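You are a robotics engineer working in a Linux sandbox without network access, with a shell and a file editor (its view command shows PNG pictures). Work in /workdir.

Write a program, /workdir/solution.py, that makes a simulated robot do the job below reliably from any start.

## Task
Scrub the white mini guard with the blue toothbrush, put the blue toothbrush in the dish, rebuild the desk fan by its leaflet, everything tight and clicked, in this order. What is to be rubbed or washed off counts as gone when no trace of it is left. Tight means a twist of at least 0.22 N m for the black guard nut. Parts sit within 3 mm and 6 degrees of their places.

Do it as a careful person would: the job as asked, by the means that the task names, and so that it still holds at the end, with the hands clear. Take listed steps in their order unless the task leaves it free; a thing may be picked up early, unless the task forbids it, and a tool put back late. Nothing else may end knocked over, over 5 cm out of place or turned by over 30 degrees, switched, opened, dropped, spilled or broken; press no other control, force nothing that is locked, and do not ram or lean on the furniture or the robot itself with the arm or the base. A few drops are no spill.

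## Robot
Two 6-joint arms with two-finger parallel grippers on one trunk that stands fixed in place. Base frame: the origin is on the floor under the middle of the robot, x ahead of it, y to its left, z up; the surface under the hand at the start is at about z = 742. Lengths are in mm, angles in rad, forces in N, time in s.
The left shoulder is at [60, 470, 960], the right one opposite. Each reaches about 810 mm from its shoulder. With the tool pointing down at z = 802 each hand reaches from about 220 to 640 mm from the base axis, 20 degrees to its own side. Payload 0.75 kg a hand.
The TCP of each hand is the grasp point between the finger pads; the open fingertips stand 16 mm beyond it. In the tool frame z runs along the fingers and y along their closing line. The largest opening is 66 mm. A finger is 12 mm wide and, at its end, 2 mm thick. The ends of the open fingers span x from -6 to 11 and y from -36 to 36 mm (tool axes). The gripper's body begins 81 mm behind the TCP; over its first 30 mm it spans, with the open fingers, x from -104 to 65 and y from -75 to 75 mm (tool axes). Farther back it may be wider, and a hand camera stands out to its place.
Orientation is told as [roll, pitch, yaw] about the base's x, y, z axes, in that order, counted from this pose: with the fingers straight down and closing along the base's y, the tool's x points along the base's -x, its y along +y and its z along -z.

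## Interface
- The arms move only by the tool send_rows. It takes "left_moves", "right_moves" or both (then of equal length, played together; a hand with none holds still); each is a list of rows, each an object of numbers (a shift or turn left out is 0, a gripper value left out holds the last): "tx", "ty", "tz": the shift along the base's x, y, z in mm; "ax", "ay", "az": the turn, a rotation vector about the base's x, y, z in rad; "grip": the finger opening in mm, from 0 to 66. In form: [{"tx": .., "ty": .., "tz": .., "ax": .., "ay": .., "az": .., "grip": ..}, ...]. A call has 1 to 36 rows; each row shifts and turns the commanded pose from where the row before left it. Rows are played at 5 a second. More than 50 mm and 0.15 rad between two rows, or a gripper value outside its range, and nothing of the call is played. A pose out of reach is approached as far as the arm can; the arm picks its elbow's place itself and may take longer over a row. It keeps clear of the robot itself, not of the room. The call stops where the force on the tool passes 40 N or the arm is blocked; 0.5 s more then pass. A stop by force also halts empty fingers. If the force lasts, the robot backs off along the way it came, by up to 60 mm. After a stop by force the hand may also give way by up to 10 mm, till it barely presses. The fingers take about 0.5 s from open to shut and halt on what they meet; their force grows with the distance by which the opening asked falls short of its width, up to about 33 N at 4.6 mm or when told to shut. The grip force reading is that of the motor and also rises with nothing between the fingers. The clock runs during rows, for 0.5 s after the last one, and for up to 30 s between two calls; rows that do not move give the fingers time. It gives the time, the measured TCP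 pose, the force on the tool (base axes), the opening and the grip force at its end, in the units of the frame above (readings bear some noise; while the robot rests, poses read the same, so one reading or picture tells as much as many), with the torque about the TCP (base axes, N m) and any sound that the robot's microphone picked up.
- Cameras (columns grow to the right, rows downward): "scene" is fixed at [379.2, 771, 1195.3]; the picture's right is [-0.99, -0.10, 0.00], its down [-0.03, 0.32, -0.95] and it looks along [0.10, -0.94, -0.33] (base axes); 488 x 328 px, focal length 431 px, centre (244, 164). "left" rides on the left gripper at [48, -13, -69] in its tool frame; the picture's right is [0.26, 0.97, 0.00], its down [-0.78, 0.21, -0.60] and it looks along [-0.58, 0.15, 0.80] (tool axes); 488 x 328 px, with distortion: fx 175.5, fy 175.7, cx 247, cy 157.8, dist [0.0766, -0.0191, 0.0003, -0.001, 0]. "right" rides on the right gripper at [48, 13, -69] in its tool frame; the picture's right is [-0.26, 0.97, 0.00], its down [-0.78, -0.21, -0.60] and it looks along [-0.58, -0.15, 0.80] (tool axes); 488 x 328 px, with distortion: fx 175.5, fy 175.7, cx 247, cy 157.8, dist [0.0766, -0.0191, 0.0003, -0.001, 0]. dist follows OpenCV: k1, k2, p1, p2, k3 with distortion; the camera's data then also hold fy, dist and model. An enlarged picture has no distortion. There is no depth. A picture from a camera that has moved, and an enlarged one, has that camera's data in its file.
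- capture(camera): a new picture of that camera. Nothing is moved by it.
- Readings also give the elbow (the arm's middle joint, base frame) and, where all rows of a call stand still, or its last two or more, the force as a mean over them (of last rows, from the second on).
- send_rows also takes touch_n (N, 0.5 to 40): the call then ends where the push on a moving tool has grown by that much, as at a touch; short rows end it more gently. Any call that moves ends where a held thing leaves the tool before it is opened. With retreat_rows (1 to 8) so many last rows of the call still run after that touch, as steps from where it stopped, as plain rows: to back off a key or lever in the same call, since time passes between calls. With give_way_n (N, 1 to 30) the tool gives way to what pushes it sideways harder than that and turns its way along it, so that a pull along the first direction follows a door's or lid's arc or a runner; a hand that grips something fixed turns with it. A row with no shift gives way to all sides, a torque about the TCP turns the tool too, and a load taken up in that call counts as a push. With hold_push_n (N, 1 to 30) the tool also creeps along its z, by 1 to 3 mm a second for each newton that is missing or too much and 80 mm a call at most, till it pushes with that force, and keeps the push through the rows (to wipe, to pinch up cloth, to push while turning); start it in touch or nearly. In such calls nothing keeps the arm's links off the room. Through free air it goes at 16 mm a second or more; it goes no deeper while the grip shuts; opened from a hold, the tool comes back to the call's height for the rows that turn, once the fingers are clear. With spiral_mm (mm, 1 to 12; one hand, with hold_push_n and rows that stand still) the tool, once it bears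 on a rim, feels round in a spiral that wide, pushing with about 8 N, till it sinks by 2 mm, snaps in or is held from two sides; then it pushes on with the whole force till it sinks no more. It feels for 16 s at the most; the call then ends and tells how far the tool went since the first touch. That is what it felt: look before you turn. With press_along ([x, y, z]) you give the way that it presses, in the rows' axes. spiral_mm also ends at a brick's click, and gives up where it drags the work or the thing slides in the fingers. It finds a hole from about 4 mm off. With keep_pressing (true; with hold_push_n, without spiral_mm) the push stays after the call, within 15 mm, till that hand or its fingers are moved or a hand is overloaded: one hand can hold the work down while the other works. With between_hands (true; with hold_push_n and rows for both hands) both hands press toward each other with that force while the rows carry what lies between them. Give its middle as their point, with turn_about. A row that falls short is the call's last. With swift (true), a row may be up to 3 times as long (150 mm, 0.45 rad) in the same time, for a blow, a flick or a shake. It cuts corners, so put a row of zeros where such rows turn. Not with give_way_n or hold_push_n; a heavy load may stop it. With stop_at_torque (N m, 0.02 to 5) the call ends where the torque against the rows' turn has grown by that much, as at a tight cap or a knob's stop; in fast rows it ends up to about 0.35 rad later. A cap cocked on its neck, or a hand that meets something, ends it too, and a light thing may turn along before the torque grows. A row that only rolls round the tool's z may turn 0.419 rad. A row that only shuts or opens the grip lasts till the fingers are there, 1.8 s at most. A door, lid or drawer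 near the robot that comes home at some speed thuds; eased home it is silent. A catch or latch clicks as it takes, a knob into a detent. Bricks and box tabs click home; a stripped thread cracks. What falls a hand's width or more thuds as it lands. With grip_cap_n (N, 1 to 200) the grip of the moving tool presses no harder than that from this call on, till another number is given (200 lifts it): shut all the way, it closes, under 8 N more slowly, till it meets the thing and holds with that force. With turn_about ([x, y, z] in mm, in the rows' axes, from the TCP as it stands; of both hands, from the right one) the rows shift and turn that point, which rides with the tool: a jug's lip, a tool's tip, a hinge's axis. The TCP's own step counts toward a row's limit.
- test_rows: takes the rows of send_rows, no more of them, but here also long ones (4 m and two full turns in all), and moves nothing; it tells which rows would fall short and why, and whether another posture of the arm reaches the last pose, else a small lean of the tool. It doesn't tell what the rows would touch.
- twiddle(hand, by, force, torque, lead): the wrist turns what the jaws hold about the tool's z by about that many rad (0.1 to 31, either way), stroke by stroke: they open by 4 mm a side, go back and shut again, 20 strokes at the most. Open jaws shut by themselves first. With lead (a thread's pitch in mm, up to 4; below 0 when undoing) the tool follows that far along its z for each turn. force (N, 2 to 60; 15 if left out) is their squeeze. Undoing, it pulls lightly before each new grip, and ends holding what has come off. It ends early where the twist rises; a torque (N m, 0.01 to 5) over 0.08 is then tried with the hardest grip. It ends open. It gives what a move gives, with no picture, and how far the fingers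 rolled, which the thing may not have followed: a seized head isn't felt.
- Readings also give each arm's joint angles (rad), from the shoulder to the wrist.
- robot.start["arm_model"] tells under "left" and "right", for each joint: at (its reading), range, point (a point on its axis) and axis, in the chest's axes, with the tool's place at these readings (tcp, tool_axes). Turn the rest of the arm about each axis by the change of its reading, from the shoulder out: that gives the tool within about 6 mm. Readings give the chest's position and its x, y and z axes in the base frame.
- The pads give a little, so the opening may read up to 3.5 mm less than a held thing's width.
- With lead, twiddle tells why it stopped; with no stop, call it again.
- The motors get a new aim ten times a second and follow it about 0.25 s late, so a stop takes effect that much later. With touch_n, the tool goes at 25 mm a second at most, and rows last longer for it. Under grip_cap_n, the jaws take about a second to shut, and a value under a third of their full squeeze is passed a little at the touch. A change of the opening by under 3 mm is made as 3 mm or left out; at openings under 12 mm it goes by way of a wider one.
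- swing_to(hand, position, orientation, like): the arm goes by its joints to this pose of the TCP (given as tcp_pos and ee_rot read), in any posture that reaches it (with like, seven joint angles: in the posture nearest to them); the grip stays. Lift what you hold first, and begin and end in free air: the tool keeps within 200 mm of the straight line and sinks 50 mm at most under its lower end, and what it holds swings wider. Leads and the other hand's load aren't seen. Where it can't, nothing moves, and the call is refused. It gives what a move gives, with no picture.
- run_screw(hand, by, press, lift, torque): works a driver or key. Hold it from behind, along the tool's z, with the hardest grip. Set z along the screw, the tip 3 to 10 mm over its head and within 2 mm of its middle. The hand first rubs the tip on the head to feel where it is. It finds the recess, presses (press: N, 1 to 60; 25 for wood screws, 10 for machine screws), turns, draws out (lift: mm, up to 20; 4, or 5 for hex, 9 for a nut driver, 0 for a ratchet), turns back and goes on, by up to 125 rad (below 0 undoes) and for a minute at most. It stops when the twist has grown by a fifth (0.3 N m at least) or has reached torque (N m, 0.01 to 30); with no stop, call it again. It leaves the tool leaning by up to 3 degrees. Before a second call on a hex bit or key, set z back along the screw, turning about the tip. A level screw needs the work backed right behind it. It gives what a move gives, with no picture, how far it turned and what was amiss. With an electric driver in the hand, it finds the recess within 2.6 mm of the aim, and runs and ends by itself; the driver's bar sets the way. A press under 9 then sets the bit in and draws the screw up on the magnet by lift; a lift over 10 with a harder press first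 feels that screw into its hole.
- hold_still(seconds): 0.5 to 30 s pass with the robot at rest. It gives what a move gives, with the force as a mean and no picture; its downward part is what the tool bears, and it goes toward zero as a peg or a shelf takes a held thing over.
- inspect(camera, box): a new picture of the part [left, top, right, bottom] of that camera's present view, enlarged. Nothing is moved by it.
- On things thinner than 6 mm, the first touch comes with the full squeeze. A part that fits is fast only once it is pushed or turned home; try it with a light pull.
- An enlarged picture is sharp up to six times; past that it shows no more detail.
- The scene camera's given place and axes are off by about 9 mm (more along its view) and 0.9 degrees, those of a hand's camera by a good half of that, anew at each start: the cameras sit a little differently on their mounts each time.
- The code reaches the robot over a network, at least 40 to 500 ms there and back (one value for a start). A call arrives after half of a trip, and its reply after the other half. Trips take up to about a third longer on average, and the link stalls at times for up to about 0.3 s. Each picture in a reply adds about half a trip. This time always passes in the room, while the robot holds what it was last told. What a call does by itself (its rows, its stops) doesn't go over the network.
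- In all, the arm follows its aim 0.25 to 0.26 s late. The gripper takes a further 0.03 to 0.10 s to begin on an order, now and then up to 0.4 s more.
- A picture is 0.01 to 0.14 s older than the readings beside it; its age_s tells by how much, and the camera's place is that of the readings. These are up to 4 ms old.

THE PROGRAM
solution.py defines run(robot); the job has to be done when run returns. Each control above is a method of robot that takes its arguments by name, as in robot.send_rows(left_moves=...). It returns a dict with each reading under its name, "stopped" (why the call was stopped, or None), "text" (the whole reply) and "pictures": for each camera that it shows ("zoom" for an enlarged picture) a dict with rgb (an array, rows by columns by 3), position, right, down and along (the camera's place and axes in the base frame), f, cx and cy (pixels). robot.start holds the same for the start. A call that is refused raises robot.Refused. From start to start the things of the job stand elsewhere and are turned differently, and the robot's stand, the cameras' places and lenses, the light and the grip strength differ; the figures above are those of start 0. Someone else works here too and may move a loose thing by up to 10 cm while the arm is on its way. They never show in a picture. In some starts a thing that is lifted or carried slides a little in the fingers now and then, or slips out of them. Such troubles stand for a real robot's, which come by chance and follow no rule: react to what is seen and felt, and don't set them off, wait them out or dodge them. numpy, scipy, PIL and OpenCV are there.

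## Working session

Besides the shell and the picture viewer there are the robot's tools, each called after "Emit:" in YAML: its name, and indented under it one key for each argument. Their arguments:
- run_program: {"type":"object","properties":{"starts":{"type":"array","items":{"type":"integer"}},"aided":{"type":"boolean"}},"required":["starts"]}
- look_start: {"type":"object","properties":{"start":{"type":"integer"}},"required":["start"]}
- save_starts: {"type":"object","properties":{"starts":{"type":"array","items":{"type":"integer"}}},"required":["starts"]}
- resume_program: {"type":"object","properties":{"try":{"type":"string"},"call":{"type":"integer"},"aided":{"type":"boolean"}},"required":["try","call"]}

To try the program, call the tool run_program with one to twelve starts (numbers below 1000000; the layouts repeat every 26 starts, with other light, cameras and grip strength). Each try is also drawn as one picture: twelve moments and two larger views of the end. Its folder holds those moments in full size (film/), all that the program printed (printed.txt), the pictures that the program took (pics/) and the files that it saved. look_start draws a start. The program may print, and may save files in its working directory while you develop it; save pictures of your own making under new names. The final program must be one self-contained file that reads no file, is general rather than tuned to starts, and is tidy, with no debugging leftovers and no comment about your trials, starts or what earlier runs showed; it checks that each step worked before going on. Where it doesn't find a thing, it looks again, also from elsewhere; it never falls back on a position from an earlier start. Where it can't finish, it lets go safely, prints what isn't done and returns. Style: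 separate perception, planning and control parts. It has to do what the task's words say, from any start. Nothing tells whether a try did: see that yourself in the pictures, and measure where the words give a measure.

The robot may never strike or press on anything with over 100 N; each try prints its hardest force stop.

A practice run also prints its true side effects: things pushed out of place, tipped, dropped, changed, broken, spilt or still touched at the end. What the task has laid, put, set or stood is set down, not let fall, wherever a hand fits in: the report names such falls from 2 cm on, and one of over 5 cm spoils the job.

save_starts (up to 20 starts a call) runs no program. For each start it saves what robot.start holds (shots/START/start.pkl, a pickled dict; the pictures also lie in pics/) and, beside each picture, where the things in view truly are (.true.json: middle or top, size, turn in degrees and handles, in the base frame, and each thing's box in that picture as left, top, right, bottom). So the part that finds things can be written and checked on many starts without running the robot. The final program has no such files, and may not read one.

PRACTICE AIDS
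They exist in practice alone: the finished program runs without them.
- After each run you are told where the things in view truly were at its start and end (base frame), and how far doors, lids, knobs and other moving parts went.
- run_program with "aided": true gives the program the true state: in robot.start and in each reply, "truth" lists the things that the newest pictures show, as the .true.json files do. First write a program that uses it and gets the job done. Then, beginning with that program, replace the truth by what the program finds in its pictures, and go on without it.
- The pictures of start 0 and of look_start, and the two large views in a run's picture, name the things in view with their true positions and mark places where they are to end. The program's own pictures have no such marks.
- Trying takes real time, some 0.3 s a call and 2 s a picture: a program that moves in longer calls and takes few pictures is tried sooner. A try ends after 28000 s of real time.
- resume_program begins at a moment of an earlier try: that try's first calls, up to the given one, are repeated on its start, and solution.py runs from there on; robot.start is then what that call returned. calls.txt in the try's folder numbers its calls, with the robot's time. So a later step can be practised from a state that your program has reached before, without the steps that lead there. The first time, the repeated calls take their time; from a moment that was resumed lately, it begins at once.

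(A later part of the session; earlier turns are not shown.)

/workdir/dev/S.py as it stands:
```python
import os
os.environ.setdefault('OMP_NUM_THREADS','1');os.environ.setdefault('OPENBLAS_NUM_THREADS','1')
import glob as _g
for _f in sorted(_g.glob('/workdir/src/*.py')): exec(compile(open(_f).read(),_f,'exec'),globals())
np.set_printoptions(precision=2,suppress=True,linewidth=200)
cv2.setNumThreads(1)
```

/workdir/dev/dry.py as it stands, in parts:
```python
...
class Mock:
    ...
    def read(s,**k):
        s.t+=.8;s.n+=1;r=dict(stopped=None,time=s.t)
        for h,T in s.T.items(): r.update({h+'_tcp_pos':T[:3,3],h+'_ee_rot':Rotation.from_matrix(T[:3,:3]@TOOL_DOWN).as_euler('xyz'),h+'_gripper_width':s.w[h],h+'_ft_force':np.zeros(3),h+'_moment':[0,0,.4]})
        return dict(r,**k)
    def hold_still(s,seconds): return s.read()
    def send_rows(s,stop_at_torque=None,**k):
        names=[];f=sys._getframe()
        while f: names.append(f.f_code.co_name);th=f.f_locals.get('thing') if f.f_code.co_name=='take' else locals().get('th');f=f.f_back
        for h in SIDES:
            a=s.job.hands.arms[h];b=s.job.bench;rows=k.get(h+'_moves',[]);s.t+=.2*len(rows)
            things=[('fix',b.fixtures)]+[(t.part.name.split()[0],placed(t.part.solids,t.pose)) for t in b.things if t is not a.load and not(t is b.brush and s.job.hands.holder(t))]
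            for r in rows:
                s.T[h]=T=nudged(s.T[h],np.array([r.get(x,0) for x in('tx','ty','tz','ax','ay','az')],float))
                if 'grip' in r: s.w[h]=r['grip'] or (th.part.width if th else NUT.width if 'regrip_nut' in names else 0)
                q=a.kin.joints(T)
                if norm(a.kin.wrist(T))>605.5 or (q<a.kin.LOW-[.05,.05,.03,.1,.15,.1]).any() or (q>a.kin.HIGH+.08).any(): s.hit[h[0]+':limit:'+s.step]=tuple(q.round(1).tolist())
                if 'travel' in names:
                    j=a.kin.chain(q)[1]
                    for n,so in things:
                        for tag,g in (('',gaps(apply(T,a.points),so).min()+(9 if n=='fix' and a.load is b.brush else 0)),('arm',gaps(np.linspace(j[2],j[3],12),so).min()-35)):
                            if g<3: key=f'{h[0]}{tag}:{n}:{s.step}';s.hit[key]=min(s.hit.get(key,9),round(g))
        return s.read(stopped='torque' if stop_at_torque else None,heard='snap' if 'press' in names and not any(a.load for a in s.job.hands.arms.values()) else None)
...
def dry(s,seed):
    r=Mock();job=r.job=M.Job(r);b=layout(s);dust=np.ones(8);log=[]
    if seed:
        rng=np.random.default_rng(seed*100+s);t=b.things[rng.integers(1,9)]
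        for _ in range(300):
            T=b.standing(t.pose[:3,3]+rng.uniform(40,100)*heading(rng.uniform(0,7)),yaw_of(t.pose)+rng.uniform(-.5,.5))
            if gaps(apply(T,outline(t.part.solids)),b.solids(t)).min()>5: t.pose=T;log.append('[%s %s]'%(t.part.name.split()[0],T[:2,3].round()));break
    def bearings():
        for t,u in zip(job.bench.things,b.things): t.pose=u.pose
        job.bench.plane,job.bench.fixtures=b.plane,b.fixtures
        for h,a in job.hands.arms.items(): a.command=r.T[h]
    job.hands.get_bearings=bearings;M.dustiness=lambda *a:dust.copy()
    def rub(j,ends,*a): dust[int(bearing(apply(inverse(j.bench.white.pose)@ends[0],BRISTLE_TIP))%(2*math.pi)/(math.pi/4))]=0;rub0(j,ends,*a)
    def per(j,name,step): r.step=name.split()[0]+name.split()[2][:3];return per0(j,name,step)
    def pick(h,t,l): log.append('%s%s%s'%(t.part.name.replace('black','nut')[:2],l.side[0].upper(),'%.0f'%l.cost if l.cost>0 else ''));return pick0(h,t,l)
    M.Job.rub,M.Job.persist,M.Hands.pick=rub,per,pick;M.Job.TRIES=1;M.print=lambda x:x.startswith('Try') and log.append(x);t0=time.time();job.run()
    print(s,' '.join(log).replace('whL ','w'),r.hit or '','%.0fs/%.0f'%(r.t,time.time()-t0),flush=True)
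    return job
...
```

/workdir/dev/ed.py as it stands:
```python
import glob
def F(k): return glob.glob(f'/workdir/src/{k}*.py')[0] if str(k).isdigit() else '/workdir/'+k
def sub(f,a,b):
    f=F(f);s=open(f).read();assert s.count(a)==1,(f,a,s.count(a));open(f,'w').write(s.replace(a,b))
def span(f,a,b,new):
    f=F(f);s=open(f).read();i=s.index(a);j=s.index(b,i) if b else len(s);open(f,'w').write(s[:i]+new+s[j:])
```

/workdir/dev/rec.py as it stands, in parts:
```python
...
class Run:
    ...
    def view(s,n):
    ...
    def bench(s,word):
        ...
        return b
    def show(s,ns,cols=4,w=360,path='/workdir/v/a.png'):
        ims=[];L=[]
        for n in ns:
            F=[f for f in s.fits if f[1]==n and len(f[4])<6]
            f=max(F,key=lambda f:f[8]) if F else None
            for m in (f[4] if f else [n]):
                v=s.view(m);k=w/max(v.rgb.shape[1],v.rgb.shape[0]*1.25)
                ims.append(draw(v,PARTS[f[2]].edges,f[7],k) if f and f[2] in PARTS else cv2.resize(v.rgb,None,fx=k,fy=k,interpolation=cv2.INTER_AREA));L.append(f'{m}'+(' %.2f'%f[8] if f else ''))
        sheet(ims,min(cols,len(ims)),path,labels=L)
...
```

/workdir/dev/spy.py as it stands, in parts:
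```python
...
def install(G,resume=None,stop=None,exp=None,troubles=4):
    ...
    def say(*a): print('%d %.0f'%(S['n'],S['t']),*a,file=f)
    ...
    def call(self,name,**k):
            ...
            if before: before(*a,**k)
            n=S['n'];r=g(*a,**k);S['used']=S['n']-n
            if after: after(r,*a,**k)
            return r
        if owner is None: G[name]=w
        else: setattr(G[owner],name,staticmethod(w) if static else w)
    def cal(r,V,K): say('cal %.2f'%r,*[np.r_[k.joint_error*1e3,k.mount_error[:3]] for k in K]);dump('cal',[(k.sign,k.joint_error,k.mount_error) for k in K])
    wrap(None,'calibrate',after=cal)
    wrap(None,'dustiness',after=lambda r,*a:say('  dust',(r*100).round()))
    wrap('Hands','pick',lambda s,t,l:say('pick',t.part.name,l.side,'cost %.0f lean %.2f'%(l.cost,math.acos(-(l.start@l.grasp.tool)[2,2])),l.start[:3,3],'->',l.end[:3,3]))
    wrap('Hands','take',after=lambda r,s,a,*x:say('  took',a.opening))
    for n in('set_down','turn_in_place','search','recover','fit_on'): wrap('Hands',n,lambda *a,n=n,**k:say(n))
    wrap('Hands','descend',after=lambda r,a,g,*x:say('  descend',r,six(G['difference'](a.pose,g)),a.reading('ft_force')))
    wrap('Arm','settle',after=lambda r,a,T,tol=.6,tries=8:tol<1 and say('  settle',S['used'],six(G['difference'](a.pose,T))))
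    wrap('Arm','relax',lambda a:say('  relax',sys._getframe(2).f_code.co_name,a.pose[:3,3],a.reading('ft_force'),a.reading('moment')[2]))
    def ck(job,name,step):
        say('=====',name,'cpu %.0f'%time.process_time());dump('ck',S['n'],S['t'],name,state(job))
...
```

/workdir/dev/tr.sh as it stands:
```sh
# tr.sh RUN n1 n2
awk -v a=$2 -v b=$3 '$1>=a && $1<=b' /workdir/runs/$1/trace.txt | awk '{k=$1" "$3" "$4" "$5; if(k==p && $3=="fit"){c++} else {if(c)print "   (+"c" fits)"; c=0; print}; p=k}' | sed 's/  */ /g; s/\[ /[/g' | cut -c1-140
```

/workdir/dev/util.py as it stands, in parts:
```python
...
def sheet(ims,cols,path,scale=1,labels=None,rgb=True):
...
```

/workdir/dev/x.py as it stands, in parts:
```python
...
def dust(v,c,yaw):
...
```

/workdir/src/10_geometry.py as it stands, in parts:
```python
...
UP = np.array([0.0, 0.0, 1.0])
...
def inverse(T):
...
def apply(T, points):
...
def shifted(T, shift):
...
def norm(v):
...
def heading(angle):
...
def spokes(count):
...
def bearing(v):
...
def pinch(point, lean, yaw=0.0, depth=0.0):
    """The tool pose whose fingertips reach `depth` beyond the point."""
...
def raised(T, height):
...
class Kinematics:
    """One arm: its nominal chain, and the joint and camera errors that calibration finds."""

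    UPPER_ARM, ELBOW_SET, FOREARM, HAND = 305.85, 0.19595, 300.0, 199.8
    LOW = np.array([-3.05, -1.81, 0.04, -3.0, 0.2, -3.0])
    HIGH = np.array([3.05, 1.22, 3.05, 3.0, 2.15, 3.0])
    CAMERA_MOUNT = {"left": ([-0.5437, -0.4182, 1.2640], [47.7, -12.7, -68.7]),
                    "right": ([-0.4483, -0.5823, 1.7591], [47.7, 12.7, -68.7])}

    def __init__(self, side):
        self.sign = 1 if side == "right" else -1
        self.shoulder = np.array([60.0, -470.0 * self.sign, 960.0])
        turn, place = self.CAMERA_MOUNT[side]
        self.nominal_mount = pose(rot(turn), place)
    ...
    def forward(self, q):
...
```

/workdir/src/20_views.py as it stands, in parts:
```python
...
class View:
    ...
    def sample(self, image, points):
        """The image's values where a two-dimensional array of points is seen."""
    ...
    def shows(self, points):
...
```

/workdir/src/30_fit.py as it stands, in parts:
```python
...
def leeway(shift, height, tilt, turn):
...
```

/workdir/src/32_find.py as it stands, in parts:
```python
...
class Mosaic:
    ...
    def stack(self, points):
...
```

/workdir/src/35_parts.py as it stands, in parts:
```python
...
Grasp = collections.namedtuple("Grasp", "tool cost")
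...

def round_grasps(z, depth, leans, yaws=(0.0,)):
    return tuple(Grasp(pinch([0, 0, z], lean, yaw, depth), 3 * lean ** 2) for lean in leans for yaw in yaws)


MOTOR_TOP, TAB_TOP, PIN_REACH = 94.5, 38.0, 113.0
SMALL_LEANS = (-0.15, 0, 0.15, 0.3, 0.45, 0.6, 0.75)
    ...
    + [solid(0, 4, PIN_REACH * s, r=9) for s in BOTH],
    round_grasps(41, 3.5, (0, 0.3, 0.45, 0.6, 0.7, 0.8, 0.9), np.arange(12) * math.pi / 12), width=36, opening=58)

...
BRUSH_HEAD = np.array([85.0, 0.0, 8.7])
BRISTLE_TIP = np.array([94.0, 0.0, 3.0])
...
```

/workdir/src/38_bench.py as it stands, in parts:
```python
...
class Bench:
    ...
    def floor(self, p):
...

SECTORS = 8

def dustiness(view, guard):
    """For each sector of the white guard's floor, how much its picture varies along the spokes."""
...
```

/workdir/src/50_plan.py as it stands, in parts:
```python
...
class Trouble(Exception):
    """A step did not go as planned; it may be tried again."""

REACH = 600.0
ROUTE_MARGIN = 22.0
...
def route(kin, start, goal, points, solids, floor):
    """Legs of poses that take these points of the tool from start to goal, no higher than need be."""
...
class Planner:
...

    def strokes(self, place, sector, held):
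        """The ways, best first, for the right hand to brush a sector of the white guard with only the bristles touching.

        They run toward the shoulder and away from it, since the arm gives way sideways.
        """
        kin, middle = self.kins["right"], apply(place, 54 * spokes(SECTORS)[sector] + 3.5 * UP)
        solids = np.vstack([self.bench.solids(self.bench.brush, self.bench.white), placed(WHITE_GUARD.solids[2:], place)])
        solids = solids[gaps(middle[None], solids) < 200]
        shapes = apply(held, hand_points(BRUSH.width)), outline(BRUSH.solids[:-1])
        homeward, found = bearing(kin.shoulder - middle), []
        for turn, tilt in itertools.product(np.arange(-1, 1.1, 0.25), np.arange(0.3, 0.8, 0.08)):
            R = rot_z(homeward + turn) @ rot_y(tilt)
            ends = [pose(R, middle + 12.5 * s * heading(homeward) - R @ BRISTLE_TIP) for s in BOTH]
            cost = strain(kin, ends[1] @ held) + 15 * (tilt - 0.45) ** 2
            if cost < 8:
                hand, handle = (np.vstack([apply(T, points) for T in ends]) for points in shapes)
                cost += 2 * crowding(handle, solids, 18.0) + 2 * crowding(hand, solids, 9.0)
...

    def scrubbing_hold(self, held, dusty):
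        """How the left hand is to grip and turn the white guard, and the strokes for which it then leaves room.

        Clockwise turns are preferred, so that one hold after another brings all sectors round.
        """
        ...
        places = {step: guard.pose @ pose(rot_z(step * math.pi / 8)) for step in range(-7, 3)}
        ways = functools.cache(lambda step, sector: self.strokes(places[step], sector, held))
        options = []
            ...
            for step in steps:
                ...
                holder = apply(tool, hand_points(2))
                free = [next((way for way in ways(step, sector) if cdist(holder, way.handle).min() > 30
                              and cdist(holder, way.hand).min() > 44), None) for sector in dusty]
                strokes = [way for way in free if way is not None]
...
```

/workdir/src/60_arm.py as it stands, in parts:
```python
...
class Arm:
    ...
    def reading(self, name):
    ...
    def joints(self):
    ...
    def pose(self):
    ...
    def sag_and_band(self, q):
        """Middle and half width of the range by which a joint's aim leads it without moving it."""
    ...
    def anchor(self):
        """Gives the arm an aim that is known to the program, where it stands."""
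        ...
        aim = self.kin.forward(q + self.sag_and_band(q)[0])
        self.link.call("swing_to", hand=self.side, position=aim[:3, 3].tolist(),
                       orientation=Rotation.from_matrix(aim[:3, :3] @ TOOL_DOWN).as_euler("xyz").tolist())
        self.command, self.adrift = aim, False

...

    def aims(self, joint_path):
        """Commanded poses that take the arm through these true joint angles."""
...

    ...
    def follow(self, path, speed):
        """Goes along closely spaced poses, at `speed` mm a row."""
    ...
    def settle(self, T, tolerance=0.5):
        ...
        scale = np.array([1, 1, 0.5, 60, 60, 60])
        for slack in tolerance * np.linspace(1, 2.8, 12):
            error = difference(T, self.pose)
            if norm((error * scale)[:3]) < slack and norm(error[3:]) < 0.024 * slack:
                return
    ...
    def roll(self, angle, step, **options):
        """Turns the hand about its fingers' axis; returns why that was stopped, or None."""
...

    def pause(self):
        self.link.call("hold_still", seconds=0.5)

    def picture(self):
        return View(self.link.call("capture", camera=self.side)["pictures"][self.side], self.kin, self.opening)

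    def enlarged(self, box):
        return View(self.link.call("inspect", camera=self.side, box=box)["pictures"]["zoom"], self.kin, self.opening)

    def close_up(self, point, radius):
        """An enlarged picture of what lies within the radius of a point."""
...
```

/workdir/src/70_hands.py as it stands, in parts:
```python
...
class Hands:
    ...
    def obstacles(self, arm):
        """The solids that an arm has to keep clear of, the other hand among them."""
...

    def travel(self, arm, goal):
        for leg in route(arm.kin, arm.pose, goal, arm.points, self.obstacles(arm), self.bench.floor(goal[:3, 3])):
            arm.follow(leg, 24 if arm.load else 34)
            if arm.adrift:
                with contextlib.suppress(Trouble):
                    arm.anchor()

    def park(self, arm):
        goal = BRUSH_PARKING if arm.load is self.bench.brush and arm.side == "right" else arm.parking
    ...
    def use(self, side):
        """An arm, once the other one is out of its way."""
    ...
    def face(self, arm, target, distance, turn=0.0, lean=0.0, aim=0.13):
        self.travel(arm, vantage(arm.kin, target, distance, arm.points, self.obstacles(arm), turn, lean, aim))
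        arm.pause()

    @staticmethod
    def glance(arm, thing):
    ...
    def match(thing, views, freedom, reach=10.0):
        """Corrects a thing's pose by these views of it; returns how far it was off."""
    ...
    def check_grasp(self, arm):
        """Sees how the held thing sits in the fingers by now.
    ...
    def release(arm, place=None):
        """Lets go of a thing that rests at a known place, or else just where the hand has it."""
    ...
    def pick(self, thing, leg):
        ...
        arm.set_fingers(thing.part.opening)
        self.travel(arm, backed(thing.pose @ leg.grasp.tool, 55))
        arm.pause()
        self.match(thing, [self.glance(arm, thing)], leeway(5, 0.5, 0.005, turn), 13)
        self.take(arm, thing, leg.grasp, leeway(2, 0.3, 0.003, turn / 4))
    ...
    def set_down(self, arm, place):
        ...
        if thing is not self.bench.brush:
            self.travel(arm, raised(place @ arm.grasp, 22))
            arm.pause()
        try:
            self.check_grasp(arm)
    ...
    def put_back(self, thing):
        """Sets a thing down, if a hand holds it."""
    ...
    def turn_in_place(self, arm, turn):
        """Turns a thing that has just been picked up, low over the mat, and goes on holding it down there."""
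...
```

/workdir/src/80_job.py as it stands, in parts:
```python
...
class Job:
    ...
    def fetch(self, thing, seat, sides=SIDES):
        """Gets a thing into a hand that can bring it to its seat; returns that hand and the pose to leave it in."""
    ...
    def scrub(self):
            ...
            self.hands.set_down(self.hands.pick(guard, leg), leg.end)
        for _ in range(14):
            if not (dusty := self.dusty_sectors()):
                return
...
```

View /workdir/start0/pics/000_scene.png

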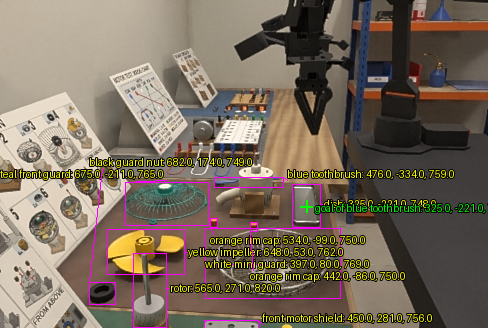

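```bash
cd /workdir/dev; ./tr.sh 046_start55 720 790 2>/dev/null || bash tr.sh 046_start55 720 790; python3 rows.py 046_start55 right 738 760; ls /workdir/runs | tail -12
```

```text
725 1271 fit black measure 0.96/1.0 at [445.3 -45.6 846.8] d -0.5 0.9 0.6 /-12 5 -0
740 1291 settle 7 -1.0 -0.3 0.3 /-25 24 3
740 1291 relax grip_nut [444.4 -46. 869.1] [-1.5, -2.2, 1.0] -0.03
754 1313 settle 9 -0.3 -0.3 1.6 /-15 13 5
754 1313 relax grip_nut [445. -46. 869.1] [4.2, 3.6, -1.0] 0.01
757 1321 !! Trying to tighten the guard nut: the fingers have missed the nut.
757 1321 recover
766 1340 fit black measure 0.96/1.0 at [445.3 -45.8 845.4] d -0.0 -0.1 -0.1 /5 4 -0
779 1358 settle 9 -0.6 -0.6 1.5 /-14 12 0
779 1358 relax grip_nut [444.7 -46.4 868.9] [5.0, 4.8, 1.2] 0.0
782 1366 !! Trying to tighten the guard nut: the fingers have missed the nut.
782 1366 recover
738 1 444.6,-46.9,871.9 j3 0.66 j6 -2.80 R589/587 lead -1 -23 31 1 -31 4 F 0 0 0 M 0.0 w 65.6  
739 1 445.1,-46.1,873.2 j3 0.66 j6 -2.80 R590/587 lead -1 -16 28 2 -25 7 F -1 -1 -2 M 0.04 w 65.6  
740 1 444.4,-46.0,869.1 j3 0.66 j6 -2.80 R589/588 lead -1 8 21 2 -19 6 F -2 -2 1 M -0.03 w 65.6  
741 1 443.8,-46.1,871.0 j3 0.65 j6 -2.81 R590/589 lead 0 -6 17 -2 -18 5 F -2 -3 -1 M 0.01 w 65.6  
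742 3 444.5,-46.6,872.1 j3 0.64 j6 -2.81 R591/589 lead 1 -7 23 -1 -23 5 F 1 1 0 M 0.03 w 40.8  
743 14 445.4,-47.2,872.0 j3 0.65 j6 2.79 R591/589 lead 0 -5 19 7 -19 6 F -2 -2 0 M 0.07 w 40.8  
744 2 445.3,-47.2,872.2 j3 0.64 j6 2.79 R591/589 lead -1 -7 23 9 -23 6 F -2 -3 -1 M 0.05 w 65.6  
745 14 445.5,-46.1,877.7 j3 0.64 j6 -2.80 R591/589 lead 2 1 27 -1 -25 0 F -3 -2 0 M 0.04 w 65.6  
746 1 444.7,-47.3,862.3 j3 0.70 j6 -2.81 R587/584 lead 3 -33 40 -1 -30 6 F 6 6 0 M 0.0 w 65.6  
747 1 445.9,-45.7,876.1 j3 0.72 j6 -2.80 R585/583 lead 4 -28 33 -1 -27 7 F 5 5 0 M 0.02 w 65.6  
748 1 444.2,-47.5,865.5 j3 0.73 j6 -2.80 R585/582 lead 4 0 31 0 -29 6 F -4 -5 -1 M -0.03 w 65.6  
749 1 443.9,-47.2,866.1 j3 0.72 j6 -2.80 R585/583 lead 3 -16 21 0 -22 3 F 1 1 -2 M 0.0 w 65.6  
750 1 444.6,-46.4,870.2 j3 0.71 j6 -2.80 R586/583 lead 3 -19 27 -2 -26 4 F 3 3 1 M 0.0 w 65.6  
751 1 444.4,-47.1,866.7 j3 0.71 j6 -2.81 R586/584 lead 3 7 21 -3 -21 6 F -4 -4 -1 M -0.04 w 65.6  
752 1 444.5,-47.6,867.1 j3 0.70 j6 -2.81 R586/584 lead 3 -17 27 1 -27 10 F -2 -1 -1 M 0.0 w 65.6  
753 1 445.0,-46.2,873.0 j3 0.69 j6 -2.81 R588/585 lead 2 -22 39 2 -36 9 F 2 2 0 M 0.03 w 65.6  
754 1 445.0,-46.0,869.1 j3 0.70 j6 -2.81 R587/583 lead 1 -38 49 2 -40 9 F 4 4 -1 M 0.01 w 65.6  
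755 1 445.4,-45.6,878.0 j3 0.67 j6 -2.81 R589/587 lead 1 1 28 -2 -28 8 F -2 -4 0 M 0.0 w 65.6  
756 3 445.8,-45.9,877.9 j3 0.66 j6 -2.81 R589/587 lead 1 -2 33 0 -32 7 F -4 -5 1 M -0.02 w 5.9  
757 2 446.0,-45.6,878.3 j3 0.66 j6 -2.81 R590/587 lead 1 -4 39 0 -36 7 F -4 -5 -1 M -0.02 w 65.9  
758 7 446.9,-45.0,921.0 j3 0.43 j6 -2.82 R602/600 lead 0 -7 44 0 -31 7 F -4 -4 0 M -0.01 w 65.9  
759 2 446.5,-45.4,929.6 j3 0.37 j6 -2.82 R604/600 lead 0 -46 98 0 -62 5 F 2 4 0 M -0.01 w 65.9  
760 36 428.3,-53.6,955.0 j3 1.13 j6 0.70 R541/545 lead -1 29 -36 5 30 0 F -3 -4 0 M 0.0 w 65.9  
band [ 2. 17.  8.  3.  4.  2.]
043_start41
044_start41
045_start41
046_start55
046_start56
046_start57
046_start59
046_start60
046_start72
047_start56
048_start56
049_start56
```

```bash
cd /workdir; for r in runs/046_start{55,57,59,60,72} runs/041_start4*; do echo $r; grep -E "dust|grasp \[" $r/trace.txt | sed 's/  */ /g; s/\[ /[/g; s/\. / /g' | awk '{ $2=""; printf "%s;", $0} END {print ""}'; done
```

```text
runs/046_start55
105  fit white dusty_sectors 0.98/1.0 at [360 161.4 742.6] d 0.0 1.4 -0.6 /-1 -2 -6;106  dust [10 12 11 13 12 13 13 13.];128  grasp [-0.2 0.5 0.8] -0.05;168  fit white dusty_sectors 0.95/1.0 at [359.7 162.7 742.3] d -0.6 1.1 0.1 /0 7 -19;169  dust [4 13 12 13 12 12 12 2.];173  grasp [-0.6 0.9 0.3] 0.17;203  fit white dusty_sectors 0.96/1.0 at [361.8 162.4 742.4] d 1.8 -0.5 -0.2 /-7 -2 -5;204  dust [4 14 8 10 12 13 12 3.];208  grasp [-1.2 0.8 0.1] 0.27;240  fit white dusty_sectors 0.97/1.0 at [360.9 161.7 742.3] d -1.1 -0.4 -0.1 /4 4 -19;241  dust [4 12 8 8 4 13 12 3.];245  grasp [-1.3 0.8 0.2] 0.34;263  fit white dusty_sectors 0.97/1.0 at [360.9 161.9 742.5] d -0.0 0.2 0.2 /0 0 -0;264  dust [4 12 8 9 4 13 12 3.];282  grasp [0.1 0.3 3.5] 0.10;324  fit white dusty_sectors 0.98/1.0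 at [361.7 159.9 742.4] d 0.2 -1.8 -0.2 /-0 -4 19;325  dust [4 13 8 9 4 2 3 3.];329  grasp [-0.3 0.4 3 ] 0.29;347  fit white dusty_sectors 0.98/1.0 at [362.1 159.9 742.3] d 0.4 -0.0 -0.1 /1 -1 -0;348  dust [4 13 8 9 4 2 3 3.];372  grasp [1.3 0.1 -0.2] 0.09;403  fit white dusty_sectors 0.99/1.0 at [367.7 159.1 742.4] d 5.3 -0.7 0.0 /-1 4 29;404  dust [3 6 8 9 4 2 3 3.];408  grasp [1.7 0.3 -0.2] 0.10;430  fit white dusty_sectors 0.98/1.0 at [369 157.5 742.5] d 0.4 -1.7 0.0 /3 4 16;431  dust [2 7 8 10 5 3 3 2.];435  grasp [1.6 0.4 -0.4] 0.09;467  fit white dusty_sectors 0.98/0.9 at [368.9 156.9 742.3] d -0.2 -0.8 -0.3 /-5 -3 -0;468  dust [3 6 8 10 5 3 3 2.];472  grasp [1.7 0.7 -0.5] 0.30;490  fit white dusty_sectors 0.98/0.9 at [368.9 156.8 742.3] d 0.1 -0.0 -0.0 /-1 1 -0;491  dust [3 5 8 10 5 3 3 3.];514  grasp [-1.1 0.1 0.9] 0.14;554  fit white dusty_sectors 0.96/0.9 at [368.2 155.3 742.2] d -0.4 -1.9 -0.5 /-1 -1 6;555  dust [3 2 2 3 3 3 3 3.];
runs/046_start57
77  fit white dusty_sectors 0.96/1.0 at [433.5 84.5 743.1] d -0.3 -0.2 -0.1 /-0 6 0;78  dust [12 13 11 13 11 11 12 13.];98  grasp [0.6 0.6 1.9] 0.01;160  fit white dusty_sectors 0.97/1.0 at [432.4 88 742.8] d -1.9 3.9 0.3 /1 -2 -18;161  dust [3 3 3 9 11 11 12 13.];165  grasp [0.1 0.7 -0.7] 0.12;205  fit white dusty_sectors 0.97/1.0 at [442.6 101.3 742.8] d 10.5 13.4 0.1 /1 3 177;206  dust [2 3 3 3 9 10 12 11.];210  grasp [-0 1 -1.1] 0.17;245  fit white dusty_sectors 0.99/1.0 at [444.1 101.6 742.7] d 1.2 0.3 -0.1 /-1 -1 13;246  dust [3 2 3 3 11 4 11 12.];250  grasp [-0.7 1.2 -1.7] 0.19;284  fit white dusty_sectors 0.97/1.0 at [442.9 100.4 742.9] d -1.2 -1.1 0.4 /3 5 2;285  dust [3 3 2 2 11 4 3 13.];289  grasp [-0.9 1.4 -2 ] 0.22;321  fit white dusty_sectors 0.98/1.0 at [446.2 100.7 742.9] d 3.7 0.2 0.4 /2 2 28;322  dust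 [3 3 3 2 11 4 3 3.];326  grasp [-1.5 1.5 -2 ] 0.27;348  fit white dusty_sectors 0.99/1.0 at [444.6 101.3 742.6] d -1.4 0.9 -0.1 /6 -2 1;349  dust [2 3 3 3 11 3 3 3.];353  grasp [-1.6 1.6 -2.2] 0.27;375  fit white dusty_sectors 0.99/1.0 at [444.5 100.8 742.7] d -0.5 -0.6 0.3 /0 -1 9;376  dust [3 2 3 3 11 3 2 3.];380  grasp [-1.7 1.7 -2 ] 0.28;403  fit white dusty_sectors 0.98/1.0 at [445.6 100.6 742.8] d 1.4 -0.3 0.4 /3 5 4;404  dust [3 3 3 3 10 3 2 2.];408  grasp [-1.6 1.8 -2.1] 0.27;433  fit white dusty_sectors 0.97/1.0 at [446.2 100.3 742.7] d 0.7 -0.4 0.0 /-0 3 3;434  dust [2 4 3 3 10 3 3 3.];438  grasp [-1.7 1.9 -2 ] 0.28;471  fit white dusty_sectors 0.99/1.0 at [442.6 98.3 742.7] d -3.4 -2.1 0.0 /4 -1 -14;472  dust [3 3 3 3 3 3 3 3.];
runs/046_start59
128  fit white dusty_sectors 0.97/1.0 at [399.5 91.5 743.6] d -0.5 1.5 -1.1 /7 20 -0;129  dust [13 13 13 14 12 15 13 14.];151  grasp [-3.5 0.5 -3.3] 0.03;205  fit white dusty_sectors 0.98/1.0 at [402 97.6 743.1] d -0.3 7.3 -0.9 /4 5 -30;206  dust [12 13 13 13 3 3 4 4.];210  grasp [-7.6 0.9 -3.6] 0.34;227  fit white dusty_sectors 0.97/1.0 at [402.1 97.8 742.9] d 0.1 0.2 -0.3 /0 -5 -1;228  dust [12 14 13 13 3 3 4 4.];250  fit white dusty_sectors 0.97/1.0 at [402.3 97.7 742.7] d 0.2 -0.1 -0.1 /-0 -2 0;251  dust [12 13 13 12 3 3 4 4.];291  fit white dusty_sectors 0.97/1.0 at [402.4 97.6 742.8] d 0.1 -0.1 0.0 /-0 -0 -0;292  dust [12 14 13 12 3 3 3 4.];331  grasp [-2.3 0.1 -3.9] 0.12;349  fit white dusty_sectors 0.97/1.0 at [402.4 97.6 742.7] d -0.0 -0.0 -0.0 /-1 -0 1;350  dust [12 14 13 13 3 3 3 4.];368  grasp [-0.8 0.4 -3 ] 0.02;408  fit white dusty_sectors 0.98/1.0 at [404.3 97.9 742.3] d 2.6 0.0 0.4 /1 -2 35;409  dust [12 4 3 13 3 3 3 4.];413  grasp [-1.3 0.8 -3.7] 0.08;430  fit white dusty_sectors 0.98/1.0 at [404.3 97.9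 742.4] d 0.0 0.0 0.1 /0 1 0;431  dust [13 4 3 13 3 3 3 4.];450  grasp [-0.4 0.4 -1.4] 0.01;485  fit white dusty_sectors 0.98/1.0 at [409.9 97.6 742.6] d 4.2 -0.4 0.3 /2 4 5;486  dust [3 4 4 15 3 3 3 3.];490  grasp [-1.2 0.8 -2.8] 0.12;520  fit white dusty_sectors 0.99/1.0 at [413.9 99 742.5] d 2.4 1.3 0.0 /-4 1 -1;521  dust [3 3 3 4 4 4 4 4.];
runs/046_start60
104  fit white dusty_sectors 0.99/1.0 at [351.3 129.2 740.3] d 1.3 -0.8 0.0 /-5 8 4;105  dust [10 12 12 13 11 13 13 12.];124  grasp [-0.5 -0.1 -1.4] 0.00;172  fit white dusty_sectors 0.99/1.0 at [353.6 127.8 740.4] d 2.6 -1.3 0.1 /1 1 -11;173  dust [3 6 11 11 11 12 12 3.];177  grasp [-1.9 0.1 -3.3] 0.15;217  fit white dusty_sectors 1.00/1.0 at [356.5 132.7 740.2] d 3.1 5.1 -0.1 /3 0 -30;218  dust [3 2 3 3 10 11 12 3.];222  grasp [-2.4 0.1 -4.2] 0.21;239  fit white dusty_sectors 1.00/1.0 at [356.7 132.5 740.2] d 0.2 -0.2 0.0 /-2 1 -1;240  dust [3 3 3 3 9 12 12 3.];258  grasp [-0.5 -0.2 -2.2] 0.02;293  fit white dusty_sectors 0.99/1.0 at [357.2 131.5 740.3] d 0.8 -1.2 -0.2 /-0 6 2;294  dust [3 3 2 2 3 12 13 3.];298  grasp [-2.1 0.1 -3.1] 0.16;345  fit white dusty_sectors 1.00/1.0 at [356.9 132.6 740.3] d -0.5 1.1 -0.1 /2 -1 -5;346  dust [3 3 3 3 3 3 3 3.];
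runs/046_start72
77  fit white dusty_sectors 0.98/1.0 at [400.6 93.1 742.6] d -0.2 -0.3 -0.0 /-1 2 -0;78  dust [11 11 12 12 11 11 11 12.];97  grasp [1 0.4 2.4] 0.01;161  fit white dusty_sectors 0.97/1.0 at [401.4 98.7 742.5] d 0.8 6.3 0.1 /2 3 -18;162  dust [10 11 11 11 3 3 3 4.];166  grasp [0.6 0.7 1.3] 0.13;211  fit white dusty_sectors 0.99/1.0 at [403.3 96.1 742.5] d 2.6 -2.5 0.2 /-1 0 24;212  dust [11 4 3 11 3 3 3 4.];216  grasp [0.6 0.8 1 ] 0.19;250  fit white dusty_sectors 0.98/1.0 at [404 98.2 742.5] d 0.4 2.8 -0.0 /3 6 -8;251  dust [3 3 3 12 3 3 3 3.];255  grasp [0.7 1.1 -0.2] 0.30;277  fit white dusty_sectors 0.98/1.0 at [404.2 98.1 742.6] d 0.2 -0.0 0.0 /0 0 2;278  dust [3 3 4 12 3 3 3 3.];289  fit white dusty_sectors 0.97/0.9 at [404.3 98.1 742.7] d 0.2 -0.0 0.1 /-2 -2 -1;290  dust [3 3 4 13 3 3 3 3.];330  grasp [-4 0.1 -1.6] 0.16;363  fit white dusty_sectors 0.99/1.0 at [407.5 97 742.1] d 3.1 -1.0 -0.5 /0 -1 13;364  dust [3 3 3 4 4 4 4 3.];
runs/041_start41
99  fit white dusty_sectors 0.97/1.0 at [400.1 91.8 740.8] d 0.1 1.8 -0.4 /-0 10 -7;100  dust [11 12 11 13 12 12 12 12.];121  grasp [0.5 -0.1 -0.1] 0.01;207  fit white dusty_sectors 0.99/1.0 at [397.7 98.2 740.8] d -3.8 7.1 -0.0 /3 0 -40;208  dust [13 12 12 12 3 3 4 10.];213  grasp [0.6 -0.2 -0.7] 0.08;275  fit white dusty_sectors 0.98/1.0 at [398.5 94.9 740.4] d 0.9 -3.0 -0.2 /-3 3 28;276  dust [13 4 3 12 3 3 3 10.];281  grasp [0.2 -0.4 -0.5] 0.10;348  fit white dusty_sectors 0.99/1.0 at [397.1 91.4 740.6] d -1.9 -3.0 0.0 /0 6 13;349  dust [4 4 3 13 3 3 3 3.];354  grasp [0.1 -0.5 -0.8] 0.12;400  fit white dusty_sectors 0.98/1.0 at [395.4 91.7 740.6] d -1.3 0.2 0.1 /3 2 22;401  dust [3 4 4 3 3 3 3 3.];
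runs/041_start42
367  fit white dusty_sectors 0.97/1.0 at [386.4 107.3 740.6] d -0.5 0.3 -0.2 /-1 10 2;368  dust [12 13 12 13 12 12 12 13.];388  grasp [-1.6 0.7 -0.6] 0.09;441  fit white dusty_sectors 0.97/1.0 at [390.8 109.6 740.7] d 4.0 3.4 0.1 /1 0 -21;442  dust [2 7 9 9 13 12 12 11.];447  grasp [-1.8 1 -2.1] 0.12;498  fit white dusty_sectors 0.98/1.0 at [392.9 110 740.5] d 1.9 0.5 -0.2 /-4 1 1;499  dust [2 2 2 3 3 13 13 12.];504  grasp [-2.6 1 -4.2] 0.21;515  fit white dusty_sectors 0.98/1.0 at [392.8 110 740.1] d -0.1 -0.0 -0.3 /1 1 -0;516  dust [2 2 2 3 3 12 12 12.];521  grasp [-2.8 1.1 -3.9] 0.26;532  fit white dusty_sectors 0.98/1.0 at [392.7 110.1 740.2] d -0.1 0.1 0.1 /-0 -1 -0;533  dust [2 2 2 3 3 12 13 12.];538  grasp [-3.6 1.2 -3.8] 0.28;
runs/041_start44
99  fit white dusty_sectors 0.95/1.0 at [399.3 80 742.2] d -0.7 0.0 0.1 /-3 6 -2;100  dust [14 13 12 13 11 13 12 15.];121  grasp [0.4 -0.2 -1.3] 0.02;173  fit white dusty_sectors 0.97/1.0 at [400.9 78.1 742.1] d 1.1 -1.5 0.2 /-1 1 16;174  dust [3 13 3 13 11 13 12 8.];179  grasp [-0.6 -0.5 -2.8] 0.18;222  fit white dusty_sectors 0.98/0.9 at [400.3 80.5 742.3] d 0.0 2.6 0.2 /2 -3 9;223  dust [3 13 3 14 4 6 13 7.];228  grasp [-1.4 -0.7 -5.3] 0.33;239  fit white dusty_sectors 0.97/0.9 at [400.4 80.4 742.3] d 0.1 -0.2 -0.0 /0 -1 0;240  dust [3 13 3 14 3 7 12 8.];245  grasp [-1 -0.9 -5.6] 0.35;255  fit white dusty_sectors 0.97/0.9 at [400.2 80.2 742.3] d -0.2 -0.1 -0.0 /0 0 -0;256  dust [3 13 3 14 3 6 12 7.];261  grasp [-1.4 -1.3 -5.4] 0.35;271  fit white dusty_sectors 0.97/0.9 at [400.5 80.5 742.3] d 0.3 0.2 0.0 /-1 0 0;272  dust [3 13 3 14 3 6 13 7.];277  grasp [-1.9 -1.6 -4.9] 0.37;
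```

```bash
cd /workdir/dev; cat > an40.py <<'E'
"""RUN n1 n2..: rectified dust pictures"""
from rec import *
R=Run(sys.argv[1]);ims=[];L=[]
for n in map(int,sys.argv[2:]):
    T=[f for f in R.fits if f[1]==n-1][-1][7];v=R.view(n)
    g=np.arange(-76,76,.33);P=apply(T,np.stack([*np.meshgrid(g,-g),np.full((len(g),)*2,4.)],-1))
    im=v.sample(v.rgb.astype(np.float32),P).clip(0,255).astype(np.uint8).copy();d=dustiness(v,T)*100
    for k in range(8): p=spokes(8)[k]*30/.33;cv2.putText(im,'%.1f'%d[k],(int(215+p[0]),int(235-p[1])),0,.5,(255,0,0),1)
    ims.append(im);L.append(str(n))
sheet(ims,min(3,len(ims)),'/workdir/v/a.png',labels=L)
E
python3 an40.py 046_start55 241 468 555
```

```text
(no output)
```

View /workdir/v/a.png

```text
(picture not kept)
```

```bash
cd /workdir/dev
cat > /tmp/e.py <<'E'
from ed import *
# reach
sub(10,"HIGH = np.array([3.05, 1.22,","HIGH = np.array([3.05, 1.17,")
sub(50,"REACH = 600.0","REACH = 596.0")
# anchoring
sub(60,'''        self.link.call("swing_to", hand=self.side, position=aim[:3, 3].tolist(),
                       orientation''','''        self.link.call("swing_to", hand=self.side, position=aim[:3, 3].tolist(), like=list(self.reading("joint angles")),
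                       orientation''')
sub(60,'''    def aims(self, joint_path):''','''    def review_command(self):
        """Near its full reach the robot leaves part of a stretch undone; in free air the elbow shows how much."""
        q, aim, wrist = self.kin.joints(self.read_pose), self.kin.joints(self.command), self.kin.wrist(self.command)
        sag, band = self.sag_and_band(q)
        aim[2] = q[2] + sag[2] + np.clip(aim[2] - q[2] - sag[2], -1.4 * band[2], 1.4 * band[2])
        if norm(wrist) > 560:
            self.command = shifted(self.command, wrist * (norm(self.kin.wrist(self.kin.forward(aim))) / norm(wrist) - 1))

    def aims(self, joint_path):''')
sub(60,'''        for slack in tolerance * np.linspace(1, 2.8, 12):
''','''        for slack in tolerance * np.linspace(1, 2.8, 12):
            self.review_command()
''')
sub(60,'''    def pause(self):
        self.link.call("hold_still", seconds=0.5)
''','''    def pause(self):
        self.link.call("hold_still", seconds=0.5)

    def come_to_rest(self):
        try:
            self.anchor()
        except Trouble:
            self.pause()
''')
span(70,"    def travel(self, arm, goal):","    def park(",'''    def travel(self, arm, goal):
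        legs = route(arm.kin, arm.pose, goal, arm.points, self.obstacles(arm), self.bench.floor(goal[:3, 3]))
        for leg in legs:
            arm.follow(leg, 24 if arm.load else 34)
            if arm.adrift or leg is legs[-1]:
                arm.come_to_rest()

''')
sub(70,'''turn, lean, aim))
        arm.pause()
''','''turn, lean, aim))
''')
sub(70,'''leg.grasp.tool, 55))
        arm.pause()
''','''leg.grasp.tool, 55))
''')
sub(70,'''            self.travel(arm, raised(place @ arm.grasp, 22))
            arm.pause()
''','''            self.travel(arm, raised(place @ arm.grasp, 22))
''')
# dust arcs
span(38,"SECTORS = 8",None,'''DUST_BINS = 60


def dustiness(view, guard):
    """For each of the white guard's spokes, how much its picture varies along it; NaN where it is hidden."""
    points = apply(guard, np.arange(45, 68, 0.5)[:, None, None] * spokes(12 * DUST_BINS) + 4 * UP)
    grey, seen = ndimage.uniform_filter(view.sample(view.log_colour, points).mean(-1), 2), view.shows(points)
    seen = seen[4:] & seen[:-4]
    change, share = (x.mean(0).reshape(DUST_BINS, -1).mean(1) for x in (np.abs(grey[4:] - grey[:-4]) * seen, seen))
    return np.where(share > 0.3, change / np.maximum(share, 0.3), math.nan)


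def dust_spots(levels, threshold):
    """Angles on the white guard at which to brush, spread over each dusty arc."""
    dusty = ndimage.median_filter(levels, 5, mode="wrap") > threshold
    first, spots = int(np.argmin(dusty)), []
    for arc, in ndimage.find_objects(ndimage.label(np.roll(dusty, -first))[0]):
        length = arc.stop - arc.start
        count = max(1, math.ceil((length - 1.5) / 7.5))
        spots += [(first + arc.start + length * (i + 0.5) / count) * 2 * math.pi / DUST_BINS for i in range(count)]
    return spots


''')
sub(50,'''    def strokes(self, place, sector, held):
        """The ways, best first, for the right hand to brush a sector of the white guard with only the bristles touching.
''','''    def strokes(self, place, spot, held):
        """The ways, best first, for the right hand to brush a spot on the white guard with only the bristles touching.
''')
sub(50,"54 * spokes(SECTORS)[sector] + 3.5 * UP","54 * heading(spot) + 3.5 * UP")
sub(50,"def scrubbing_hold(self, held, dusty):","def scrubbing_hold(self, held, spots):")
sub(50,"brings all sectors round","brings all spots round")
sub(50,"lambda step, sector: self.strokes(places[step], sector, held)","lambda step, spot: self.strokes(places[step], spot, held)")
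sub(50,"ways(step, sector) if","ways(step, spot) if")
sub(50,"for sector in dusty]","for spot in spots]")
span(80,"        for _ in range(14):\n            if not (dusty","    def rub(",'''        for _ in range(16):
            if not (spots := self.look_for_dust()):
                return
            leg, strokes = self.prepare_brush(spots)
            self.hands.turn_in_place(self.hands.pick(guard, leg), inverse(leg.start) @ leg.end)
            for stroke in strokes:
                self.rub([guard.pose @ inverse(leg.end) @ T for T in stroke.ends])
            self.hands.release(self.hands.use("left"), guard.pose)
        raise Trouble("the dust does not come off")

    def look_for_dust(self):
        guard, arm = self.bench.white, self.hands.use("left")
        levels = np.full(DUST_BINS, math.nan)
        for turn in (0.0, 0.9, -0.9):
            self.hands.face(arm, guard.pose[:3, 3], 250, turn, 0.0, 0.17)
            self.hands.match(guard, [self.hands.glance(arm, guard)], leeway(5, 0.5, 0.02, 0.08), 16)
            levels = np.where(np.isnan(levels), dustiness(arm.close_up(guard.pose[:3, 3], 82), guard.pose), levels)
            if np.isnan(levels).sum() <= 2:
                self.dusty_level = self.dusty_level or np.nanmedian(levels)
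                return dust_spots(np.nan_to_num(levels), 0.55 * self.dusty_level)
        raise Trouble("part of the white guard can't be seen")

    def prepare_brush(self, spots):
        """Sees to it that the right hand holds the brush well by its head; returns the hold and the strokes to make.

        Rubbing shifts the brush in the fingers. Once that hinders the strokes, it is set down and taken anew.
        """
        brush, arm = self.bench.brush, self.right
        for _ in range(4):
            if arm.load is not brush:
                self.fetch(brush, self.brush_bed, [arm.side])
            self.hands.check_grasp(arm)
            slid = apply(arm.grasp, [2.5, 0, 16]) - BRUSH_HEAD
            say('   grasp',slid,'%.2f'%math.asin(-arm.grasp[0,2]),'spots',np.degrees(spots).round()) #DEV
            if abs(slid[0]) < 7 and abs(slid[2]) < 4 and abs(arm.grasp[0, 2]) < 0.28:
                leg, strokes = self.planner.scrubbing_hold(arm.grasp, spots)
                if strokes or not self.planner.scrubbing_hold(pinch(BRUSH_HEAD, 0.1, math.pi), spots)[1]:
                    return leg, strokes
            self.hands.put_back(brush)
        raise Trouble("the toothbrush keeps sliding in the fingers")

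''')
# teal: camera on top for large leans
sub(35,'''def round_grasps(z, depth, leans, yaws=(0.0,)):
    return tuple(Grasp(pinch([0, 0, z], lean, yaw, depth), 3 * lean ** 2) for lean in leans for yaw in yaws)
''','''def round_grasps(z, depth, leans, yaws=(0.0,)):
    """Grasps across a round part; a hand that leans far forward has its camera too low to see it well."""
    return tuple(Grasp(pinch([0, 0, z], lean, yaw, depth), 3 * lean ** 2 + 30 * max(0.0, lean - 0.6))
                 for lean in leans for yaw in yaws)
''')
sub(35,"(0, 0.3, 0.45, 0.6, 0.7, 0.8, 0.9), np.arange(12)","(0, 0.3, 0.45, 0.6, 0.7, -0.6, -0.7, -0.8, -0.9, -1.0), np.arange(12)")
# dry mock
sub('dev/dry.py',"    def hold_still(s,seconds): return s.read()\n","    def hold_still(s,seconds): return s.read()\n    def swing_to(s,**k): return s.read()\n")
sub('dev/dry.py',"h+'_moment':[0,0,.4]}","h+'_moment':[0,0,.4],h+'_joint angles':[0]*7}")
sub('dev/dry.py',"dust=np.ones(8);log=[]","N=8+(s+seed)%2;dust=np.ones(N);log=[];patch=lambda a:((np.asarray(a)+math.pi/2)%(2*math.pi)/(2*math.pi/N)).astype(int)")
sub('dev/dry.py',"M.dustiness=lambda *a:dust.copy()","M.dustiness=lambda *a:dust[patch((np.arange(60)+.5)*math.pi/30)]")
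sub('dev/dry.py',"dust[int(bearing(apply(inverse(j.bench.white.pose)@ends[0],BRISTLE_TIP))%(2*math.pi)/(math.pi/4))]=0","dust[patch(bearing(apply(inverse(j.bench.white.pose)@(ends[0]+ends[1])/2,BRISTLE_TIP)))]=0")
sub('dev/dry.py',"'regrip_nut' in names","'grip_nut' in names")
sub('dev/spy.py',"say('  dust',(r*100).round())","say('  dust',''.join('?' if x!=x else '%x'%min(15,round(x*100)) for x in r))")
E
python3 - < /tmp/e.py; cat S.py; cat > an41.py <<'E'
from rec import *
for run in sys.argv[1:]:
    R=Run(run);lv=None;print(run);last=None
    for f in R.fits:
        if f[9] in('dusty_sectors','look_for_dust') and f[1]+1 in R.raw and f[8]>.5:
            d=dustiness(R.view(f[1]+1),f[7]);lv=lv or np.nanmedian(d);sp=np.degrees(dust_spots(np.nan_to_num(d),.55*lv)).round().astype(int)%360
            if last is None or len(sp)!=last: print(''.join('?' if x!=x else '%x'%min(15,round(x*100)) for x in d),*sp)
            last=len(sp)
E
python3 an41.py 046_start55 046_start57 046_start59 046_start60 041_start42 041_start44
```

```text
import os
os.environ.setdefault('OMP_NUM_THREADS','1');os.environ.setdefault('OPENBLAS_NUM_THREADS','1')
import glob as _g
for _f in sorted(_g.glob('/workdir/src/*.py')): exec(compile(open(_f).read(),_f,'exec'),globals())
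np.set_printoptions(precision=2,suppress=True,linewidth=200)
cv2.setNumThreads(1)
046_start55
da9d8bbccdcdccacccbbc9ddcebdcfeadccccdeecdddebdbefccfeddebdf 22 68 112 158 202 247 292 338
232326dbdccecdbbcabddbeddccccfdabbcccdcfcbbcbccbcfcc52222332 59 105 151 197 243 289
343224bbbccdcccedbc3332226dfdfeb5222225fdcfccccbcfba43333343 56 94 174 254 292
333235dbfecebdbdfcc3322229edcfea5222222232222223333333332334 56 94 171
432333233422adaeecb3333338eccfeb5222222333322223333333332433 93 171
322233332232222322233333333342444333333223432343333323333332
046_start57
ccbdcbdcdededcbcbcadbacdccebdfcacadbccbcbabccccbdecbdcccdcde 22 68 112 158 202 247 292 338
32333333333343343333232336daefdacabbcdbdbabdddcccfbbddbcfcc3 176 215 255 295 334
322223333333333333334343333323339dbabcbb99bbbccacdbccccaaab3 212 253 293 334
33333332223232223333333433333333cdabdcb3333238baccc9eddbcbb2 213 291 333
33333333232323322222222222233233bfcbdbb3333333323334ddfcebc3 213 333
33234333232223333332222322222223adddccc333343333334333323233 213
333233333333333333344444333333433333333334333344334333433333
046_start59
fccceccfddccdcdcdbcfcddceefdffedbfccccefeffefdeeafddfffffcdf 22 68 112 158 202 247 292 338
44bfdefefecceddedbefdceeecdbc3332233233333433434344444444443 32 73 113 154
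43cfedfec3333334334333defedcb3433333343333322233333333334444 33 153
3233333334444444344454effdfff4424333433433343343433333333333 153
433333443333333343333334444444534443444443444434544444344444
046_start60
b97??8cccdbcbbcdeabccbcdcebccedacacccedebdffdcdccedceedbdbcb 22 68 112 158 202 247 292 338
333333333333cceccf??abedacbabfeaabcdcdcfbbcbbbcbbfcc42222333 92 132 172 212 252 292
22323222232222322333333433333333adcadbecbacbabcbdeba42333333 212 252 292
333333332323333222222322222332343343335fcbdbaaecd??e62333332 251 284
343333242333333333333323333333332233332323333334433433333333
041_start42
dcbebbbbeedfdcdddcbccafbbedaffe9cbcdcccdbbccbbcccfccdccccdde 22 68 112 158 202 247 292 338
223222232222debcfdc3333347dceffdcccddccdbbcbcbdacdbbdbcaaaa3 93 170 211 252 293 334
332222233232222222322222234333333333335fededaddbdedbdceacba3 254 294 334
041_start44
fcefedcccedcfccccaceccdeebdbdcccacabbceccdecbcdbccbbffefefef 22 68 112 158 202 247 292 338
333333346fceddb8444334eedbecddbc9b9bcddddeecbddacccbcddc2333 75 152 193 234 275 316
333322225fefddf9234334efecedd3444343343333acbefcefcafcdc3232 75 153 273 315
```

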